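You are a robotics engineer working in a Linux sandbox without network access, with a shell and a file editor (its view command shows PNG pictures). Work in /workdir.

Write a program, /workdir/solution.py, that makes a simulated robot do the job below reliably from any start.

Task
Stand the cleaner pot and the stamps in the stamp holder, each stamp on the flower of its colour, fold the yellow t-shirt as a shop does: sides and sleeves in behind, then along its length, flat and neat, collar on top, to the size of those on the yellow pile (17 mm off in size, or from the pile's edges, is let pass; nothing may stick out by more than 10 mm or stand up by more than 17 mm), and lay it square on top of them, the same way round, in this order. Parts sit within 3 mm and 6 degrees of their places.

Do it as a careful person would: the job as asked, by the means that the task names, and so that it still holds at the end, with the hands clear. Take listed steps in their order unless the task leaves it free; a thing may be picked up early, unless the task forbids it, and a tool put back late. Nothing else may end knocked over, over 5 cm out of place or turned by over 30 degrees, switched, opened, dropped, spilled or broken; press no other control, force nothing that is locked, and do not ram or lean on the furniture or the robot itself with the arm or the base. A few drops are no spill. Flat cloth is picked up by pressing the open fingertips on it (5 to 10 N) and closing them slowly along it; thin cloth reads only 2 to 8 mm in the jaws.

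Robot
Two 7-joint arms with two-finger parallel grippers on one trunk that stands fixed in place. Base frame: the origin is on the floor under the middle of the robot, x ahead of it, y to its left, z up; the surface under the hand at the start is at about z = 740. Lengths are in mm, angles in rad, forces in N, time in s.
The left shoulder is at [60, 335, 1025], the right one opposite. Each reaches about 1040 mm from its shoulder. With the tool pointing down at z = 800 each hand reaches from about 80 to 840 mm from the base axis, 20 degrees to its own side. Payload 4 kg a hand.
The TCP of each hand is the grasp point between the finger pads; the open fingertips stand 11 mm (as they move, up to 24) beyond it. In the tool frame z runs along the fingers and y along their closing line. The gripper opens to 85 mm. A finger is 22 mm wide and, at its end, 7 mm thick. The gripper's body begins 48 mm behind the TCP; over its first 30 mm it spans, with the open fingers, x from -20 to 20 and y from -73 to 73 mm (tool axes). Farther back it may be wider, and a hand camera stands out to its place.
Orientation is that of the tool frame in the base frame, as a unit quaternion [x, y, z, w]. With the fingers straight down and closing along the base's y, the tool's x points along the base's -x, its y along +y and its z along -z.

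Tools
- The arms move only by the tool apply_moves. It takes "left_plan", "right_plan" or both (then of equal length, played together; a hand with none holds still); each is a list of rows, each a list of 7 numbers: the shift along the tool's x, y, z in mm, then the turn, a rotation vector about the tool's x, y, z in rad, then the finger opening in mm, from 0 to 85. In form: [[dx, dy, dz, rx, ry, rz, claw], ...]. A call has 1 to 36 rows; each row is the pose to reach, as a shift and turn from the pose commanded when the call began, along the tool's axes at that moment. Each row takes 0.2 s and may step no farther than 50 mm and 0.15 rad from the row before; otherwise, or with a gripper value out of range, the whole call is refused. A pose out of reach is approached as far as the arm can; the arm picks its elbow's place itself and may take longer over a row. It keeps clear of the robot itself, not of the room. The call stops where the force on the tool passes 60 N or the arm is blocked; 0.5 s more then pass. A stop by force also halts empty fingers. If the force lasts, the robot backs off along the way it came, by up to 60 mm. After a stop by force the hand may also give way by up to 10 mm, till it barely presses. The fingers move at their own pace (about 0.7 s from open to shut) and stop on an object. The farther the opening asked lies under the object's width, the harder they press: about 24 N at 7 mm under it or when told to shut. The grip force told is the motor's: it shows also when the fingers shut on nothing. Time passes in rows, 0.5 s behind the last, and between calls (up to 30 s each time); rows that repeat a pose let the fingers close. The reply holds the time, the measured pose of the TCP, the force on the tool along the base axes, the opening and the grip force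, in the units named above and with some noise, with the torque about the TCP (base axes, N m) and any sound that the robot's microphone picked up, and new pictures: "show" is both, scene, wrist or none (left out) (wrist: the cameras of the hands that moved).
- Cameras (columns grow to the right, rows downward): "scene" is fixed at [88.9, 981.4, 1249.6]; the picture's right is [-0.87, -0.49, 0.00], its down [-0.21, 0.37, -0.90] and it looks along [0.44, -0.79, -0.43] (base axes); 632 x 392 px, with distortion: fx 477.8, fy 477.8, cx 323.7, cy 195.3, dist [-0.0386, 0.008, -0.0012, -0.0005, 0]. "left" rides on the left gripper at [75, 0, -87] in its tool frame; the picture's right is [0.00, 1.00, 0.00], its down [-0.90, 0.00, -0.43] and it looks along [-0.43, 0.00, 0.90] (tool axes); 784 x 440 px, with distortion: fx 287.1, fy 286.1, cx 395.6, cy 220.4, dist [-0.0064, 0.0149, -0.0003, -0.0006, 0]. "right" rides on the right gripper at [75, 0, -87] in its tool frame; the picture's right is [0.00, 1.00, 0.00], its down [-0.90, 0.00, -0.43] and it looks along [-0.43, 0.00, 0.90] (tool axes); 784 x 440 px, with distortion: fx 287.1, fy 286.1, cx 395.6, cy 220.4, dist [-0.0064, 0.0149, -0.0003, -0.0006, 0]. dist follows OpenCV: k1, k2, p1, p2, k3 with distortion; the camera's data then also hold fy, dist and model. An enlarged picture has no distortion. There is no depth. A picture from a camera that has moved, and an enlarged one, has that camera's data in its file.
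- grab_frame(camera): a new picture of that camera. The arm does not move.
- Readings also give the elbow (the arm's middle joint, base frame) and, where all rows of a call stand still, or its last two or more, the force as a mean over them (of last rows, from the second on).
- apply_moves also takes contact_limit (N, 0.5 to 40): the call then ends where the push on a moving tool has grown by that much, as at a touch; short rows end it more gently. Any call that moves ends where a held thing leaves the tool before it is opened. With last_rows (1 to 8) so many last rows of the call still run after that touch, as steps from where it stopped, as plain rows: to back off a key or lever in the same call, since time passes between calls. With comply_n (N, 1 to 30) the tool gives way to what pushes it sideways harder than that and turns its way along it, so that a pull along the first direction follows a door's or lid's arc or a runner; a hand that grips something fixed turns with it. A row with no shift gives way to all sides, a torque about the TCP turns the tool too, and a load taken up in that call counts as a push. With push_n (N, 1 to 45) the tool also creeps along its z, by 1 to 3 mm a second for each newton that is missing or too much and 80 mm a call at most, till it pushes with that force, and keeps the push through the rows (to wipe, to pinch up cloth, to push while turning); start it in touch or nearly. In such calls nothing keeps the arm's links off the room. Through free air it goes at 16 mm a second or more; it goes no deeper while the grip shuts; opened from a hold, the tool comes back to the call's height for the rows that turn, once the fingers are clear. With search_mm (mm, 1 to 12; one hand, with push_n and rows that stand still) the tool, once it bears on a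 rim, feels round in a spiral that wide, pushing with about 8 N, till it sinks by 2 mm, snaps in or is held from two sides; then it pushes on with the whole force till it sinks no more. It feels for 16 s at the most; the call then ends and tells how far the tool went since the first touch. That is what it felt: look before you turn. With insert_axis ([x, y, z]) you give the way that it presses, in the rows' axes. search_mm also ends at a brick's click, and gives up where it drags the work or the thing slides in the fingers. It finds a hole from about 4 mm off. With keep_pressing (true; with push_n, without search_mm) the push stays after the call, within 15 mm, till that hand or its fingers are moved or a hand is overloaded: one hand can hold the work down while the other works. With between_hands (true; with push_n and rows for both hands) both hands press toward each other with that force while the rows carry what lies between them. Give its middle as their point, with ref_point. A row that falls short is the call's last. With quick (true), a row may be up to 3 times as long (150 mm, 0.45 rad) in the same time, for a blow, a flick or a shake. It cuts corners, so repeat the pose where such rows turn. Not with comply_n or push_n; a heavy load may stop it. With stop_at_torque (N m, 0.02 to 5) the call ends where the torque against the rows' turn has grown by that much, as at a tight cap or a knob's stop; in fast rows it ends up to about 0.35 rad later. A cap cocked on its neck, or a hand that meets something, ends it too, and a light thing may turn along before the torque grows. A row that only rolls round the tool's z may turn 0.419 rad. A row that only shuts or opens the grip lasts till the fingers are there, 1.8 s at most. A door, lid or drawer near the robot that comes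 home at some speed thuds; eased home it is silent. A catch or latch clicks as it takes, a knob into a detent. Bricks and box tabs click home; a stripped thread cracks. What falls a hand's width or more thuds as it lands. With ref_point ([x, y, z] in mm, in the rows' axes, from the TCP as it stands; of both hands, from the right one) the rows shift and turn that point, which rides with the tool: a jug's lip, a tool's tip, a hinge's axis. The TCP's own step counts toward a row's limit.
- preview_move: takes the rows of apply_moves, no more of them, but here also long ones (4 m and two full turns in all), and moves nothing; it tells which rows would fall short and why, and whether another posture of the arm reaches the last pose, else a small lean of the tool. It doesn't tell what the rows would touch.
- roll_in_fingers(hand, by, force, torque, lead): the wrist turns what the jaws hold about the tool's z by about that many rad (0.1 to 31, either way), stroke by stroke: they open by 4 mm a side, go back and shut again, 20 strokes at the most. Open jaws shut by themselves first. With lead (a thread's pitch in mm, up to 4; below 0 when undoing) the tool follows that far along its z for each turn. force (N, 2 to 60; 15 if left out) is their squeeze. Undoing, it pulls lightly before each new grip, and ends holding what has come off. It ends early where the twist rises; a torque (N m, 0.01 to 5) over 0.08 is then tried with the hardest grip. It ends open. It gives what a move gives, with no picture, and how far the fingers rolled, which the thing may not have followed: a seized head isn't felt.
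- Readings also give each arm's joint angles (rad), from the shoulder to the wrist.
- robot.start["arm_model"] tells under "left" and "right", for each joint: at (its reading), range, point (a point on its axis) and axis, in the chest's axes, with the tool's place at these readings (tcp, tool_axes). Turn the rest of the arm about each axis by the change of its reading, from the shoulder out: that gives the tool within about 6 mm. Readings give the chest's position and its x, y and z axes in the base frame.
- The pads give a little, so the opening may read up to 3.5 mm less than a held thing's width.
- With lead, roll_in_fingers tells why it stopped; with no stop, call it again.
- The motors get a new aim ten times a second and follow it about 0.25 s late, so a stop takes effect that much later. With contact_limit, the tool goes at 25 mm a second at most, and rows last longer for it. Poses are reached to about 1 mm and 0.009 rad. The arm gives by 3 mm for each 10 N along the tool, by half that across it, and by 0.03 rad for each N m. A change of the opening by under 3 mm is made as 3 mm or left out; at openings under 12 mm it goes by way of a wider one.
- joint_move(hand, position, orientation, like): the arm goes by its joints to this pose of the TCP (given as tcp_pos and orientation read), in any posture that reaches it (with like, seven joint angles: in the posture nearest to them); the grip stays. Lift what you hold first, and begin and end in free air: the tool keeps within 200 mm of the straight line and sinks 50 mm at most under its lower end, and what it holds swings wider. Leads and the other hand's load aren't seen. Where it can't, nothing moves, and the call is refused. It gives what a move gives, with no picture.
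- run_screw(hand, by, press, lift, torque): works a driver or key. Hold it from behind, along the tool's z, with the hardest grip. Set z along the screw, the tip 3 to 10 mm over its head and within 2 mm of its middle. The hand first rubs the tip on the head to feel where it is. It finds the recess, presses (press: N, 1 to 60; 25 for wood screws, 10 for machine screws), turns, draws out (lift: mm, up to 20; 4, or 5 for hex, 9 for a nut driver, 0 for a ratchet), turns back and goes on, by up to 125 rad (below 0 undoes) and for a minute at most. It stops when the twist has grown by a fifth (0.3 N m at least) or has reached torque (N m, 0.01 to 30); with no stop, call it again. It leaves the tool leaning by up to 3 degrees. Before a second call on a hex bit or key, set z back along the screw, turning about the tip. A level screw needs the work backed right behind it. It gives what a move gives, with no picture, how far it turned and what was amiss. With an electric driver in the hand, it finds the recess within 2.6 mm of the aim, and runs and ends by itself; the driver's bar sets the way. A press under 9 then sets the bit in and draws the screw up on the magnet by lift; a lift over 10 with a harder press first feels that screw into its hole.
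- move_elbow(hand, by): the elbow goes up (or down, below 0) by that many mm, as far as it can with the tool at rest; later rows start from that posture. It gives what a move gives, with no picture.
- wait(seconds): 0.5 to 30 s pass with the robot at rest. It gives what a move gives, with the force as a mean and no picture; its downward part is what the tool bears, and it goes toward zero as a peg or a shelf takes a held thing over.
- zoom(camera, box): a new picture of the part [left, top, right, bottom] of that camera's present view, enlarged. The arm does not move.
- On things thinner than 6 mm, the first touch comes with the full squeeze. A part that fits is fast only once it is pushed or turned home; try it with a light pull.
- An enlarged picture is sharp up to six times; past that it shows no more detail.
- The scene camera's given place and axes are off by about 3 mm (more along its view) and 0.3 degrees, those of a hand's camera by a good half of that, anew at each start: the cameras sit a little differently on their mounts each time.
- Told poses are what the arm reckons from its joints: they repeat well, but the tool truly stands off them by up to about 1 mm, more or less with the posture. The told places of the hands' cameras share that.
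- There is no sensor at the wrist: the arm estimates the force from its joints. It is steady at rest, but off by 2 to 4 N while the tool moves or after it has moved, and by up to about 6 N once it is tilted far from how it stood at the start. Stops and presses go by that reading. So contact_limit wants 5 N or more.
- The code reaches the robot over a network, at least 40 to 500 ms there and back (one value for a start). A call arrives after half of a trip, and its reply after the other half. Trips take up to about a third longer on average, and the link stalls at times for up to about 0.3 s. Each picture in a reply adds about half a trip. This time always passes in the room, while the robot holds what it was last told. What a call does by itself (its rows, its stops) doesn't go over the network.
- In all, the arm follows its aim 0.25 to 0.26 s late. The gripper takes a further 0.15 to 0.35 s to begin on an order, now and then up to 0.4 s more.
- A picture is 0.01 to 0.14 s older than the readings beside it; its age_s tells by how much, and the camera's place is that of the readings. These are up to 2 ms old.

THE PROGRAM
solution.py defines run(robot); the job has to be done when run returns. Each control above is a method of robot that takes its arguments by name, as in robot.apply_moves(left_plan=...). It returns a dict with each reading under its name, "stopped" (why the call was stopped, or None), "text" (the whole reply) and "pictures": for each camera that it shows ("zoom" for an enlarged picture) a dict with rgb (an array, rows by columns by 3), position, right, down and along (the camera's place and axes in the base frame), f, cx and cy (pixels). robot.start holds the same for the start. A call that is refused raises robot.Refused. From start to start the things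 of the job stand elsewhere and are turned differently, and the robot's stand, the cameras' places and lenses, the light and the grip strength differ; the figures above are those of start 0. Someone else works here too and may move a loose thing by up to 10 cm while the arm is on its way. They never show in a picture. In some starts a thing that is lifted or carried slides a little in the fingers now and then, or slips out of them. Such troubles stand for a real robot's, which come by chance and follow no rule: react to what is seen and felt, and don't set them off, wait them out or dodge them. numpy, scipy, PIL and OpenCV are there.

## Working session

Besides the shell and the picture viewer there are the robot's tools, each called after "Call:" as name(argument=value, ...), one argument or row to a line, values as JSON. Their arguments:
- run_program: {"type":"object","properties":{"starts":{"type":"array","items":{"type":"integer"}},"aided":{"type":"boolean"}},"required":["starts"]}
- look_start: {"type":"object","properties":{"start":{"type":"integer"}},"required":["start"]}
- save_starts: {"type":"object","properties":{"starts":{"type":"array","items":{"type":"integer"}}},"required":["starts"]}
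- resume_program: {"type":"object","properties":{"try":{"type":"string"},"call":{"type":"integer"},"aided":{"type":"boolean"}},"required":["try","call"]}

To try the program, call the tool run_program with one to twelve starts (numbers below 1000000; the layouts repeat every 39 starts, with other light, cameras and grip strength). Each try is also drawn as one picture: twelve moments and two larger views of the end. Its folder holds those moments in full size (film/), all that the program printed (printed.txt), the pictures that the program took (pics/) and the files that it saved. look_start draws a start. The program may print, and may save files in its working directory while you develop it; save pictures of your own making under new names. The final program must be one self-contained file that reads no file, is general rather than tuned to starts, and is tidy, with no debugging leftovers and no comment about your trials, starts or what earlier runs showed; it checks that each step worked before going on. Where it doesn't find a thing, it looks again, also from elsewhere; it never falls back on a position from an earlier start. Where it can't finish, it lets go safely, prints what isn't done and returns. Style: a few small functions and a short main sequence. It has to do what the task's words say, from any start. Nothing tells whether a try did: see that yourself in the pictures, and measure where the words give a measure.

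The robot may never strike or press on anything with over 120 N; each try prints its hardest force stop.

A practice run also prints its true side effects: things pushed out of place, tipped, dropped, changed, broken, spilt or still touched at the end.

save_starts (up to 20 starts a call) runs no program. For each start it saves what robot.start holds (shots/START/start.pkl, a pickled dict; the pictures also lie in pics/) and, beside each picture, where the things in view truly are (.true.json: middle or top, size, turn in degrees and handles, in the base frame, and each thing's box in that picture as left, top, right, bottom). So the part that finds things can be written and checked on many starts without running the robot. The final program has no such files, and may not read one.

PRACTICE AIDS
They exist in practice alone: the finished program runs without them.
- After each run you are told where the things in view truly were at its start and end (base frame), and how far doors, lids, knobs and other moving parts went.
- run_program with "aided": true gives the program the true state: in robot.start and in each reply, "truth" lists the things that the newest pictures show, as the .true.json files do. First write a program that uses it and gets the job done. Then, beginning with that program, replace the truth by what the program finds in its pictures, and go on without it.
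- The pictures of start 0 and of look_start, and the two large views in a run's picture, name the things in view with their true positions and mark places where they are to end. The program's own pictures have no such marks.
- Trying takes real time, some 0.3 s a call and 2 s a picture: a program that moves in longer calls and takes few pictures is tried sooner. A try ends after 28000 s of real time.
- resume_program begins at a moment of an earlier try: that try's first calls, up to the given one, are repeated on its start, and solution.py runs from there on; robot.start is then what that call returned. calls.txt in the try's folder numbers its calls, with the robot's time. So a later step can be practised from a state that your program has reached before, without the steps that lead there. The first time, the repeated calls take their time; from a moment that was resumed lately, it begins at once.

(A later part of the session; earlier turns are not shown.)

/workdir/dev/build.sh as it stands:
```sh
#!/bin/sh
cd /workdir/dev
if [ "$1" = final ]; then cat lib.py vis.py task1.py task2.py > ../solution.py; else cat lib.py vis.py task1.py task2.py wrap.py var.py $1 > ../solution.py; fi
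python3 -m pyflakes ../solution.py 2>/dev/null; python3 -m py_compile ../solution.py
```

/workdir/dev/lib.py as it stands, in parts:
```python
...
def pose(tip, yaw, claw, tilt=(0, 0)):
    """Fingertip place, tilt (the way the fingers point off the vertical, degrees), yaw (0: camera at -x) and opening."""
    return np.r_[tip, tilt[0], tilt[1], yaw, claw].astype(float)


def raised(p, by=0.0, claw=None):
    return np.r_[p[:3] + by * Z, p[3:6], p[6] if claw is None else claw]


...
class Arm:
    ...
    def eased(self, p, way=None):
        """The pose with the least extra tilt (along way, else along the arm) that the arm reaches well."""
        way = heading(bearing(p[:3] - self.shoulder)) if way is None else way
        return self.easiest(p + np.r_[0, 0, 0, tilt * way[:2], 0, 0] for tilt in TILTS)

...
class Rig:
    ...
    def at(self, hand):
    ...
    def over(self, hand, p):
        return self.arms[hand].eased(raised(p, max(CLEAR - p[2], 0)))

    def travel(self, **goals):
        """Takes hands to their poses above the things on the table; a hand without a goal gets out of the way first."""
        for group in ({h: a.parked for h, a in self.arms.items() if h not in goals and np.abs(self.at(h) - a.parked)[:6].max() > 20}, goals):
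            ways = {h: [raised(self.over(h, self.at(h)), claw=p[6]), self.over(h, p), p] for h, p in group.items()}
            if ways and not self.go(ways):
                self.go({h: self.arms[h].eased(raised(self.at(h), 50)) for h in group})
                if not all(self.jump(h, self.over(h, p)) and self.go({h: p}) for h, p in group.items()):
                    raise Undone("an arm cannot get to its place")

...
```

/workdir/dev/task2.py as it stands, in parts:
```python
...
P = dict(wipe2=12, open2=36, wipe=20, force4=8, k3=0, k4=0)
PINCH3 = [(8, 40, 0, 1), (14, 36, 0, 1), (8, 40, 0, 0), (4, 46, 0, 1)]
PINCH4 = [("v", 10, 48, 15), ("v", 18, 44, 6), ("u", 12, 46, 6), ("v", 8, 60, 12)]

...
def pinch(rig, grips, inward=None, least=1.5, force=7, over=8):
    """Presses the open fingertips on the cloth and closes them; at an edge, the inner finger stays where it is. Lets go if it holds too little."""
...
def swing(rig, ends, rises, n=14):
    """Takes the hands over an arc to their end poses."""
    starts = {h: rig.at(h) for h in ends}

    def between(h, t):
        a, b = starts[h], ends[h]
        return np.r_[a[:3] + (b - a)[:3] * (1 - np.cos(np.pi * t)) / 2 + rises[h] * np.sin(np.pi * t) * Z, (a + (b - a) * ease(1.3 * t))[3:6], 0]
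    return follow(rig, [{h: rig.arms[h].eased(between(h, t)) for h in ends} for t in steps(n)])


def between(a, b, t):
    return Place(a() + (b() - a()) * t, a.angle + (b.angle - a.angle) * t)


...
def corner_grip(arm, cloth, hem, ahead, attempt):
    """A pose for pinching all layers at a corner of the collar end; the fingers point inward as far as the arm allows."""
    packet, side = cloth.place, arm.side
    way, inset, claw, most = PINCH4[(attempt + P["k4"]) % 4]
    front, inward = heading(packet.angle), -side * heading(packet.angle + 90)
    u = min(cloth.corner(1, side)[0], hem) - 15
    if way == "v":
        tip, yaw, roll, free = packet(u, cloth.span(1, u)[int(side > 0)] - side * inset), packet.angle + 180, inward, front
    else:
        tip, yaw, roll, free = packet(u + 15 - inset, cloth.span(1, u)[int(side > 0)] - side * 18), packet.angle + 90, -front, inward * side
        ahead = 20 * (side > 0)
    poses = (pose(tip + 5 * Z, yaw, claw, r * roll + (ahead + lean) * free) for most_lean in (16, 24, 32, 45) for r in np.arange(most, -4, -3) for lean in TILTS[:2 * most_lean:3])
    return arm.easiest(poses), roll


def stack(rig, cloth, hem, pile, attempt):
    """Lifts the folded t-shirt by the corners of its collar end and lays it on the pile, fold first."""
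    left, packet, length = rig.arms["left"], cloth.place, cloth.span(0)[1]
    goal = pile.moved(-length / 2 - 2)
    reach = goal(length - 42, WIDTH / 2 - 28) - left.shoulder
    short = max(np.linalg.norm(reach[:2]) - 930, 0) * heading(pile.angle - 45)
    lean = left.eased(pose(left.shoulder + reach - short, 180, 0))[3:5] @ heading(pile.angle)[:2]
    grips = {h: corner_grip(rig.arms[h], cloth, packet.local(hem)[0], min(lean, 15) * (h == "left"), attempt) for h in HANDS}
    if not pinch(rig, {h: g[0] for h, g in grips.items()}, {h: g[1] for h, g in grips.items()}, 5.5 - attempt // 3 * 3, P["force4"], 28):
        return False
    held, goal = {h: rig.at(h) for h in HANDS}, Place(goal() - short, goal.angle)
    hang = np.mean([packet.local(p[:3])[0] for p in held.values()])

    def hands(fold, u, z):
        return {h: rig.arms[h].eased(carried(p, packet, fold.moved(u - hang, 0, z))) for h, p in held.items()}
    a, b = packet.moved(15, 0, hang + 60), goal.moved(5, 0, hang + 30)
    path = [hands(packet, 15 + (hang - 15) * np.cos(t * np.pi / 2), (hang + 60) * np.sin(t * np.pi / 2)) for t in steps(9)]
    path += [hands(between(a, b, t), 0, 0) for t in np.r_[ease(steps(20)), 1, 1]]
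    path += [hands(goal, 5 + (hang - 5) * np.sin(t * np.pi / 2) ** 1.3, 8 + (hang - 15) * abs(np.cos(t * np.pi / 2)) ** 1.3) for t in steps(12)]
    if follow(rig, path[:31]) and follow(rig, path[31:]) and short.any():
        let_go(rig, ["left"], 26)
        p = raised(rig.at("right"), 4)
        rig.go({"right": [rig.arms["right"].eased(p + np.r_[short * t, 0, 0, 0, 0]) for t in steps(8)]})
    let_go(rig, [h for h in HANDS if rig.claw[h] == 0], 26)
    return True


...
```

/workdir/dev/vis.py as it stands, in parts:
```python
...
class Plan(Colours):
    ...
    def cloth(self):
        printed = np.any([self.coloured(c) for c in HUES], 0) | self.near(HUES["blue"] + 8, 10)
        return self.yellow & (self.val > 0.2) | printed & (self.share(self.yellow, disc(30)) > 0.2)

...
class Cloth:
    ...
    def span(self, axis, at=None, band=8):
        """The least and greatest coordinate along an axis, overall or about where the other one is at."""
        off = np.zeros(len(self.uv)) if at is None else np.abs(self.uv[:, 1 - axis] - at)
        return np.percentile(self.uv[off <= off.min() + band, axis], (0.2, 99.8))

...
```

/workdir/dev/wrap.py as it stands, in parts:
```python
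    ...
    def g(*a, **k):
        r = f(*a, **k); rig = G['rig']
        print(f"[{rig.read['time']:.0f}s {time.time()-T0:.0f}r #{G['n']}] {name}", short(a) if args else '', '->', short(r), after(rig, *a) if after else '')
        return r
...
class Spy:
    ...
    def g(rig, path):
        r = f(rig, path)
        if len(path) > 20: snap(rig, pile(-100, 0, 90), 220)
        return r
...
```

```bash
cd /workdir; cat dev/vis.py
```

```text
TABLE_COLOUR = np.array([95, 120, 145]) / 255
HUES = dict(red=1, orange=24, green=133, blue=220, purple=268, pink=329)
VIVID = dict(red=(0.4, 0.25), orange=(0.62, 0.38), green=(0.25, 0.15), blue=(0.5, 0.3), purple=(0.25, 0.15), pink=(0.15, 0.1))


class Place:
    """A point and a heading: u runs along the heading, v to its left."""

    def __init__(self, origin, angle=0.0):
        self.origin, self.angle = np.array(origin, float), float(angle)

    def __call__(self, u=0.0, v=0.0, z=0.0):
        return self.origin + np.multiply.outer(u, heading(self.angle)) + np.multiply.outer(v, heading(self.angle + 90)) + np.multiply.outer(z, Z)

    def local(self, points):
        return (np.asarray(points) - self.origin) @ np.stack([heading(self.angle), heading(self.angle + 90)], 1)

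    def moved(self, u=0.0, v=0.0, z=0.0, turn=0.0):
        return Place(self(u, v, z), self.angle + turn)


def box(length, width):
    return np.array([(1, 1), (1, -1), (-1, -1), (-1, 1)]) * (length / 2, width / 2)


def disc(radius):
    return radius * np.array([heading(a)[:2] for a in range(0, 360, 15)])


def solid(*slices):
    return np.vstack([np.c_[shape, np.full(len(shape), z)] for z, shape in slices])


def white_balance(rgb):
    """Gains that give the table, the bluest large thing in view, its usual colour."""
    pixels = rgb[:len(rgb) * 4 // 7].reshape(-1, 3) + 4.0
    pixels = pixels[pixels.sum(1) > 130]
    blueness = pixels[:, 2] / pixels[:, 0]
    return TABLE_COLOUR / np.median(pixels[blueness > np.percentile(blueness, 70)], 0)


def exposed(rgb, gain):
    """The gains scaled so that the table has its usual brightness in this picture."""
    colours = Colours((rgb[::4, ::4] * gain).astype(np.float32))
    return gain * TABLE_COLOUR[2] / np.median(colours.val[colours.bare]) if colours.bare.mean() > 0.03 else gain


def sample(cam, pixels):
    return cv2.remap(cam["rgb"].astype(np.float32), pixels.astype(np.float32), None, cv2.INTER_LINEAR) * cam["gain"].astype(np.float32)


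class Colours:
    def __init__(self, rgb):
        self.hue, self.sat, self.val = np.moveaxis(cv2.cvtColor(rgb, cv2.COLOR_RGB2HSV), -1, 0)
        self.bare = self.near(211, 24) & (self.sat > 0.2) & (self.sat < 0.5) & (self.val > 0.2)
        self.yellow = self.near(50, 13) & (self.sat > 0.33)
        self.brown = self.near(18, 22) & (self.sat > 0.2) & (self.val < 0.55)

    def near(self, hue, within):
        return np.abs(wrap(self.hue - hue)) < within

    def coloured(self, name):
        vivid = (self.sat > VIVID[name][0]) | (self.sat * self.val > VIVID[name][1])
        return self.near(HUES[name] + (8 if name == "blue" else 0), 12 if name in ("red", "orange", "blue") else 22) & vivid & (self.val > 0.2)


class Plan(Colours):
    """A picture laid flat on the level plane through a place; rows run along its u, columns along its v."""

    def __init__(self, cam, place, half, grain):
        self.place, self.grain = place, grain
        self.u, self.v = np.meshgrid(*(np.arange(-h, h + grain / 2, grain) for h in half), indexing="ij")
        points = place(self.u, self.v)
        pixels = project(cam, points)
        rays = (points - cam["position"]) @ np.stack([cam["right"], cam["down"], cam["along"]], 1)
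        between_fingers = (np.abs(rays[..., 0]) < (cam["claw"] / 270 - 0.01) * rays[..., 2]) & (rays[..., 1] < 0.5 * rays[..., 2])
        self.seen = np.all((pixels >= 0) & (pixels <= np.array(cam["rgb"].shape[1::-1]) - 1), -1) & ((rays[..., 1] < 0.13 * rays[..., 2]) | between_fingers)
        self.rgb = sample(cam, pixels) * self.seen[..., None]
        super().__init__(self.rgb)

    def cloth(self):
        printed = np.any([self.coloured(c) for c in HUES], 0) | self.near(HUES["blue"] + 8, 10)
        return self.yellow & (self.val > 0.2) | printed & (self.share(self.yellow, disc(30)) > 0.2)

    def table(self):
        """The table top with all that stands on it."""
        _, parts, sizes, _ = cv2.connectedComponentsWithStats(cv2.morphologyEx(self.bare.astype(np.uint8), cv2.MORPH_OPEN, np.ones((5, 5))))
        sizes = np.r_[0, sizes[1:, cv2.CC_STAT_AREA]]
        points, top = cv2.findNonZero((sizes > 0.15 * sizes.max()).astype(np.uint8)[parts]), np.zeros(parts.shape, np.uint8)
        return top > 0 if points is None else cv2.fillConvexPoly(top, cv2.convexHull(points), 1) > 0

    def share(self, mask, outline, angle=0.0, rim=0.0):
        """For each point, the share of an outline laid there (with rim: of a band around it) that the mask fills."""
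        n = int((np.hypot(*outline.T).max() + rim) / self.grain) + 2
        corners = Place((0, 0, 0), angle)(*outline.T)[:, 1::-1] / self.grain + n
        kernel = cv2.fillPoly(np.zeros((2 * n + 1,) * 2, np.uint8), [np.round(corners * 16).astype(np.int32)], 1, shift=4)
        if rim:
            away = cv2.distanceTransform(1 - kernel, cv2.DIST_L2, 5) * self.grain
            kernel = (away > rim / 2) & (away <= rim)
        return cv2.filter2D(mask.astype(np.float32), -1, kernel.astype(np.float32) / kernel.sum(), borderType=cv2.BORDER_CONSTANT)

    def peak(self, score, angle=0.0):
        i = np.unravel_index(np.argmax(score), score.shape)
        return float(score[i]), self.place.moved(self.u[i], self.v[i], turn=angle)

    def match(self, mask, outline, angles, rim):
        """The place where the mask fills the outline best and least of what lies around it, and a score up to 1."""
        peaks = [self.peak(self.share(mask, outline, a) - self.share(mask, outline, a, rim), a) for a in angles]
        return max(peaks, key=lambda peak: peak[0])


def fit_outline(cam, corners, place, reach, any_height=False):
    """Shifts and turns a convex solid until its outline meets the edges against the table. Gives the share that does."""
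    for span in reach * np.array([1, 1, 0.5, 0.5, 0.25, 0.25]):
        ring = corners[cv2.convexHull(project(cam, place(*corners.T)).astype(np.float32), returnPoints=False).ravel()]
        along = np.r_[0, np.cumsum(np.linalg.norm(np.roll(ring, -1, 0) - ring, axis=1))]
        points, ahead = (np.stack([np.interp(along[-1] * steps(160) + d, along[:-1], c, period=along[-1]) for c in ring.T]) for d in (0, 0.1))
        pixels = project(cam, place(*points))
        normal = (project(cam, place(*ahead)) - pixels)[:, ::-1] * (1, -1)
        normal /= np.linalg.norm(normal, axis=1, keepdims=True)
        scale = cam["f"] / ((place.origin - cam["position"]) @ cam["along"])
        offsets = np.arange(-span * scale - 4, span * scale + 4, 0.5)
        line = cv2.blur(sample(cam, pixels[:, None] + offsets[:, None] * normal[:, None]), (3, 1))
        bare, warm = Colours(line).bare, np.log((line[..., 0] + 0.03) / (line[..., 2] + 0.03))
        if corners is POT:
            edge = np.linalg.norm(line[:, 8:-2] - line[:, 2:-8], axis=2) * bare[:, 10:]
        else:
            edge = (warm[:, 2:-8] - warm[:, 8:-2]) * (warm[:, :-10] > 0.15) * np.where(bare, 0.3, 0.15 * (warm < 0))[:, 10:]
        crest = np.maximum(edge - 0.7 * edge.max(1, keepdims=True), 0) * (np.abs(np.arange(edge.shape[1]) - edge.argmax(1)[:, None]) < 8)
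        miss, found = crest @ offsets[5:-5] / (crest.sum(1) + 1e-9) / scale, edge.max(1) > 0.04
        slopes = np.stack([((project(cam, place.moved(*step)(*points)) - pixels) * normal).sum(1) / scale for step in np.diag([1, 1, any_height, 1])], 1)
        fit = least_squares(lambda x: np.r_[(slopes @ x - miss)[found], 0.05 * x], np.zeros(4), loss="cauchy", f_scale=span / 5)
        place = place.moved(*fit.x)
    return float(np.mean(found & (np.abs(slopes @ fit.x - miss) < 0.8))), place


HOLDER = solid((0, box(190, 184)), (22, box(190, 184)))
BLOCK = solid((0.5, box(31, 39)), (2, box(32, 40)), (15, box(32, 40)), (16, box(30, 38)))
POT = solid((0.5, disc(19.5)), (46, disc(20.5)), (57.5, disc(20.5)))
POT_POCKET, POCKETS, POCKET_FLOOR = (62, 0), [(u, v) for u in (0, -65) for v in (57.5, 0, -57.5)], 13


def on_table(place):
    return Place(np.r_[place.origin[:2], TABLE], place.angle)


def whole_table(cam, height, grain):
    return Plan(cam, Place((650, cam["position"][1], TABLE + height)), (500, 600), grain)


def spot_holder(cam):
    plan = whole_table(cam, 20, 4)
    score, place = plan.match(plan.brown & plan.table(), box(190, 184), range(-45, 45, 5), 30)
    return on_table(place) if score > 0.5 else None


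def read_labels(cam, place):
    """How plainly the least plain flower shows, the flowers' colours pocket by pocket, and the place."""
    plans = [Plan(cam, place.moved(u, v, POCKET_FLOOR), (12, 12), 0.5) for u, v in POCKETS]
    shares = np.array([[plan.coloured(c).mean() for c in HUES] for plan in plans])
    pockets, colours = linear_sum_assignment(-shares)
    return shares[pockets, colours].min(), [list(HUES)[c] for c in colours], place


def spot_bare_patch(cam, shoulders, holder):
    plan = whole_table(cam, 0, 4)
    points = plan.place(plan.u, plan.v)
    free = (plan.share(plan.bare, disc(48)) > 0.99) & (plan.share(plan.bare | plan.cloth(), disc(72)) > 0.97) & (holder.local(points)[..., 0] < 0)
    farthest = np.max([np.linalg.norm((points - s)[..., :2], axis=-1) for s in shoulders], 0)
    score, place = plan.peak(free * (820 - farthest))
    return place if score > 0 else None


def spot_stamp(cam, colour, holder):
    plan = whole_table(cam, 42, 2)
    knob, there = plan.coloured(colour), holder.local(plan.place(plan.u, plan.v))
    wood = plan.near(27, 12) & (plan.sat > 0.3)
    alone = (plan.share(plan.bare, disc(30), rim=30) > 0.25) & (plan.share(wood, disc(26)) > 0.1)
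    score, place = plan.peak((plan.share(knob, disc(12)) - 0.5 * plan.share(knob, disc(12), rim=18)) * alone * (np.abs(there).max(-1) > 105) * (there[..., 0] < 120))
    return on_table(place) if score > 0.3 else None


def spot_pot(cam, holder, near=None):
    plan = Plan(cam, near.moved(z=55), (80, 80), 1) if near else whole_table(cam, 55, 2)
    lid, there = plan.seen & (plan.sat < 0.19) & (plan.val < 0.5), holder.local(plan.place(plan.u, plan.v))
    alone = (plan.share(plan.bare | plan.yellow, disc(25), rim=36) > 0.4) & ((there[..., 0] < 100) | (there[..., 1] < -300))
    score, place = plan.peak((plan.share(lid, disc(20)) - plan.share(lid, disc(20), rim=20)) * alone * (plan.share(plan.table(), disc(20)) > 0.5))
    return on_table(place) if score > 0.55 else None


def knob_colour(cam, place):
    plan = Plan(cam, place.moved(z=44), (13, 13), 0.5)
    inside = np.hypot(plan.u, plan.v) < 12
    shares = {c: plan.coloured(c)[inside].mean() for c in HUES}
    return max(shares, key=shares.get) if max(shares.values()) > 0.05 else None


def fit_stamp(cam, near):
    return max((fit_outline(cam, BLOCK, near.moved(turn=a), 10) for a in range(0, 180, 30)), key=lambda fit: fit[0])


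SHIRT = np.array([(0, 166), (260, 166), (248, 205), (342, 260), (408, 140), (450, 53), (435, 0)])
SHIRT = np.vstack([SHIRT, SHIRT[-2::-1] * (1, -1)]) - (232, 0)
PILE, PILE_TOP = (229, 189), 35
PRINT = dict(red=(42, 0), pink=(0, 0), orange=(13, 40), blue=(13, -40))


def fit_shirt(cam, near=None):
    plan = Plan(cam, near.moved(z=4), (300, 320), 1.5) if near else whole_table(cam, 4, 5)
    score, place = plan.match(plan.cloth(), SHIRT, np.arange(-5, 5.1, 0.5) if near else range(-180, 180, 6), 24)
    return on_table(place) if score > (0.85 if near else 0.55) else None


def fit_print(plan, angles):
    """The place of the flower print, at its middle flower and heading for the collar, and a score up to 1."""
    flowers = {c: plan.near(HUES[c], 16) & (plan.sat > 0.12) & (plan.share(plan.yellow, disc(45)) > 0.2) for c in PRINT}
    return max((plan.peak(sum(plan.share(flowers[c], disc(19) + at, a) for c, at in PRINT.items()) / len(PRINT), a) for a in angles), key=lambda peak: peak[0])


def spot_pile(cam):
    plan = whole_table(cam, PILE_TOP, 4)
    score, place = plan.match(plan.cloth(), box(*PILE), range(-90, 90, 6), 30)
    return place if score > 0.55 else None


def fit_pile(cam, near):
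    _, rough = fit_print(Plan(cam, near, (170, 170), 2), range(0, 360, 6))
    score, flower = fit_print(Plan(cam, rough, (80, 80), 0.8), np.arange(-6, 6.1, 0.5))
    return Place(flower(71), wrap(flower.angle)) if score > 0.55 else None


def cloth_points(plan, apart=None):
    """The points of the largest piece of cloth in a plan, leaving out the pile at the place apart."""
    mask = plan.cloth()
    if apart:
        mask &= np.any(np.abs(apart.local(plan.place(plan.u, plan.v))) > np.array(PILE) / 2 + 3, -1)
    rims = cv2.findContours(cv2.morphologyEx(mask.astype(np.uint8), cv2.MORPH_OPEN, np.ones((3, 3))), cv2.RETR_EXTERNAL, cv2.CHAIN_APPROX_NONE)[0]
    filled = cv2.drawContours(np.zeros(mask.shape, np.uint8), sorted(rims, key=cv2.contourArea)[-1:], -1, 1, -1) > 0
    if filled.sum() < 5000:
        raise Undone("the t-shirt is not where it was laid")
    return plan.place(plan.u[filled], plan.v[filled])


class Cloth:
    """Points of cloth, one to the square millimetre, measured in the axes of a place."""

    def __init__(self, points, place):
        self.points, self.place, self.uv = points, place, place.local(points)

    def corner(self, u, v):
        return self.uv[np.argsort(self.uv @ (u, v))[-5:]].mean(0)

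    def span(self, axis, at=None, band=8):
        """The least and greatest coordinate along an axis, overall or about where the other one is at."""
        off = np.zeros(len(self.uv)) if at is None else np.abs(self.uv[:, 1 - axis] - at)
        return np.percentile(self.uv[off <= off.min() + band, axis], (0.2, 99.8))

    def squared(self):
        """The same, measured along its middle line from the middle of its rear edge."""
        rear, front = self.span(0)
        stations = np.linspace(rear + 25, front - 50, 8)
        slope, offset = np.polyfit(stations, [self.span(1, u).mean() for u in stations], 1)
        middle = self.place.moved(0, offset, turn=np.degrees(np.arctan(slope)))
        return Cloth(self.points, middle.moved(Cloth(self.points, middle).span(0, 0, 70)[0]))
```

```bash
cd /workdir; python3 - <<'E'
s=open('dev/task2.py').read()
s=s.replace("""    if not pinch(rig, {h: g[0] for h, g in grips.items()}""","""    if PINCH4[(attempt + P["k4"]) % 4][0] == "u":
        grips["left"][0][3] = max(grips["left"][0][3], grips["right"][0][3] + 14)
    if not pinch(rig, {h: g[0] for h, g in grips.items()}""")
s=s.replace("    def between(h, t):\n        a, b = starts[h], ends[h]","    def on_arc(h, t):\n        a, b = starts[h], ends[h]").replace("eased(between(h, t))","eased(on_arc(h, t))")
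open('dev/task2.py','w').write(s)
E
python3 dev/mock.py 0 5 7 2 13 15 23 24 37 31; dev/build.sh
```

```text
0 (576, 1) [ 490. -423.] t 322 {'measure/view/travel..near': 5, 'stack/pinch.left.strain': 98, 'stack/pinch..near': 4, 'stack/pinch/let_go.left.strain': 85, 'stack/pinch/let_go..near': 4}
5 (526, 51) [ 414. -280.] t 306 {'fold_length/swing..near': 15, 'fold_length/let_go..near': 18, 'measure/view/travel..near': 15, 'stack/pinch/travel..near': 34, 'stack/pinch.left.strain': 348, 'stack/pinch..near': 10, 'stack/pinch/let_go.left.strain': 317, 'stack/pinch/let_go..near': 14, 'stack..near': 6, 'stack/let_go..near': 6, 'view/travel..near': 1}
7 (526, 1) [ 490. -391.] t 325 {'measure/view/travel..near': 4, 'stack/pinch.left.strain': 83, 'stack/pinch..near': 5, 'stack/pinch/let_go.left.strain': 70, 'stack/pinch/let_go..near': 5}
2 (526, -99) [ 499. -511.] t 327 {'measure/view/travel..near': 8, 'stack/pinch.left.strain': 39, 'stack/pinch..near': 0, 'stack/pinch/let_go.left.strain': 28, 'stack/pinch/let_go..near': 0}
13 (626, 1) [ 629. -352.] t 328 {'fold_length/let_go.right.strain': 3, 'fold_length/let_go..near': 1, 'measure/view/travel..near': 1, 'stack/pinch/travel..near': 8, 'stack/pinch.left.strain': 216, 'stack/pinch..near': 6, 'stack/pinch/let_go.left.strain': 195, 'stack/pinch/let_go..near': 6}
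15 (626, -49) [ 530. -450.] t 325 {'measure/view/travel..near': 5, 'stack/pinch.left.strain': 99, 'stack/pinch..near': 4, 'stack/pinch/let_go.left.strain': 86, 'stack/pinch/let_go..near': 4}
23 (726, -149) [ 656. -569.] t 327 {'measure/view/travel..near': 14, 'stack/pinch.left.strain': 72, 'stack/pinch..near': 12, 'stack/pinch/let_go.left.strain': 59, 'stack/pinch/let_go..near': 12}
24 (676, -99) [ 636. -485.] t 329 {'fold_length/let_go.right.strain': 1, 'measure/view/travel..near': 4, 'stack/pinch.left.strain': 91, 'stack/pinch..near': 6, 'stack/pinch/let_go.left.strain': 78, 'stack/pinch/let_go..near': 6}
37 (676, 51) [ 564. -310.] t 327 {'fold_sides/turn_over/pinch/travel..near': 6, 'fold_length/swing..near': 12, 'fold_length/let_go..near': 14, 'measure/view/travel..near': 14, 'stack/pinch/travel..near': 15, 'stack/pinch.left.strain': 310, 'stack/pinch..near': 16, 'stack/pinch/let_go.left.strain': 297, 'stack/pinch/let_go..near': 16}
31 (576, 1) [ 501. -329.] t 325 {'fold_length/swing..near': 3, 'fold_length/let_go.right.strain': 3, 'fold_length/let_go..near': 7, 'measure/view/travel..near': 7, 'stack/pinch/travel..near': 3, 'stack/pinch.left.strain': 215, 'stack/pinch..near': 12, 'stack/pinch/let_go.left.strain': 194, 'stack/pinch/let_go..near': 12}
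```

```bash
cd /workdir; python3 - <<'E'
s=open('dev/task2.py').read()
s=s.replace("""    if PINCH4[(attempt + P["k4"]) % 4][0] == "u":
        grips["left"][0][3] = max(grips["left"][0][3], grips["right"][0][3] + 14)
""","")
s=s.replace("""PINCH4 = [("v", 10, 48, 15), ("v", 18, 44, 6), ("u", 12, 46, 6), ("v", 8, 60, 12)]""","""PINCH4 = [(10, 48, 15), (18, 44, 6), (14, 56, 0), (8, 60, 12)]""")
s=s.replace("    way, inset, claw, most = PINCH4","    inset, claw, most = PINCH4")
a=s.index('    if way == "v":'); b=s.index("    poses = (pose(tip + 5")
s=s[:a]+"    tip, yaw, roll, free = packet(u, cloth.span(1, u)[int(side > 0)] - side * inset), packet.angle + 180, inward, front\n"+s[b:]
open('dev/task2.py','w').write(s)
E
python3 dev/mock.py 0 5 7 2 13 15 23 24 37 31; dev/build.sh
```

```text
0 (576, 1) [ 490. -423.] t 325 {'measure/view/travel..near': 51, 'stack/pinch/travel..near': 8, 'stack/pinch..near': 26, 'stack/pinch/let_go..near': 26}
5 (526, 51) [ 414. -280.] t 308 {'fold_length/swing..near': 15, 'fold_length/let_go..near': 18, 'measure/view/travel..near': 15, 'stack/pinch..near': 19, 'stack/pinch/let_go..near': 19, 'stack..near': 6, 'stack/let_go..near': 6, 'view/travel..near': 1}
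7 (526, 1) [ 490. -391.] t 327 {'measure/view/travel..near': 52, 'stack/pinch/travel..near': 7, 'stack/pinch..near': 28, 'stack/pinch/let_go..near': 28}
2 (526, -99) [ 499. -511.] t 329 {'measure/view/travel..near': 51, 'stack/pinch/travel..near': 4, 'stack/pinch..near': 25, 'stack/pinch/let_go..near': 25}
13 (626, 1) [ 629. -352.] t 330 {'fold_length/let_go.right.strain': 3, 'fold_length/let_go..near': 1, 'measure/view/travel..near': 48, 'stack/pinch..near': 35, 'stack/pinch/let_go..near': 35}
15 (626, -49) [ 530. -450.] t 327 {'measure/view/travel..near': 50, 'stack/pinch/travel..near': 8, 'stack/pinch..near': 25, 'stack/pinch/let_go..near': 25}
23 (726, -149) [ 656. -569.] t 330 {'measure/view/travel..near': 59, 'stack/pinch/travel..near': 13, 'stack/pinch..near': 35, 'stack/pinch/let_go..near': 35}
24 (676, -99) [ 636. -485.] t 331 {'fold_length/let_go.right.strain': 1, 'measure/view/travel..near': 55, 'stack/pinch/travel..near': 9, 'stack/pinch..near': 30, 'stack/pinch/let_go..near': 30}
37 (676, 51) [ 564. -310.] t 329 {'fold_sides/turn_over/pinch/travel..near': 6, 'fold_length/swing..near': 12, 'fold_length/let_go..near': 14, 'measure/view/travel..near': 28, 'stack/pinch..near': 30, 'stack/pinch/let_go..near': 30}
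31 (576, 1) [ 501. -329.] t 327 {'fold_length/swing..near': 3, 'fold_length/let_go.right.strain': 3, 'fold_length/let_go..near': 7, 'measure/view/travel..near': 43, 'stack/pinch..near': 43, 'stack/pinch/let_go..near': 43}
```

```bash
cd /workdir; python3 - <<'E'
s=open('dev/task2.py').read()
s=s.replace("""PINCH4 = [(10, 48, 15), (18, 44, 6), (14, 56, 0), (8, 60, 12)]""","""PINCH4 = [(10, 48, 15), (18, 46, 15), (16, 60, 15), (6, 60, 15)]""")
open('dev/task2.py','w').write(s)
s=open('dev/lib.py').read()
old=s[s.index('        """Takes hands to their poses above'):s.index("            ways = {h: [raised(self.over(h, self.at(h))")]
new='''        """Takes hands to their poses above the things on the table; a hand without a goal gets out of the way first."""
        in_way = any(h not in goals and np.abs(self.at(h) - a.parked)[:6].max() > 20 for h, a in self.arms.items())
        for group in ({h: raised(a.parked, claw=self.claw[h]) for h, a in self.arms.items() if in_way}, goals):
'''
s=s.replace(old,new)
open('dev/lib.py','w').write(s)
E
python3 dev/mock.py 0 5 7 2 13 15 23 24 37 31; dev/build.sh
```

```text
0 (576, 1) [ 490. -423.] t 325 {}
5 (526, 51) [ 414. -280.] t 307 {'fold_length/swing..near': 15, 'fold_length/let_go..near': 18, 'measure/view/travel..near': 18, 'stack/pinch..near': 16, 'stack/pinch/let_go..near': 16, 'stack..near': 3, 'stack/let_go..near': 3}
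7 (526, 1) [ 490. -391.] t 327 {}
2 (526, -99) [ 499. -511.] t 329 {}
13 (626, 1) [ 629. -352.] t 330 {'fold_length/let_go.right.strain': 3, 'fold_length/let_go..near': 1, 'measure/view/travel..near': 1}
15 (626, -49) [ 530. -450.] t 327 {}
23 (726, -149) [ 656. -569.] t 330 {'stack/pinch..near': 5, 'stack/pinch/let_go..near': 5}
24 (676, -99) [ 636. -485.] t 331 {'fold_length/let_go.right.strain': 1}
37 (676, 51) [ 564. -310.] t 329 {'fold_sides/turn_over/pinch/travel..near': 6, 'fold_length/swing..near': 12, 'fold_length/let_go..near': 14, 'measure/view/travel..near': 15, 'stack/pinch..near': 10, 'stack/pinch/let_go..near': 10}
31 (576, 1) [ 501. -329.] t 327 {'fold_length/swing..near': 3, 'fold_length/let_go.right.strain': 3, 'fold_length/let_go..near': 7, 'measure/view/travel..near': 8, 'stack/pinch..near': 5, 'stack/pinch/let_go..near': 5}
```

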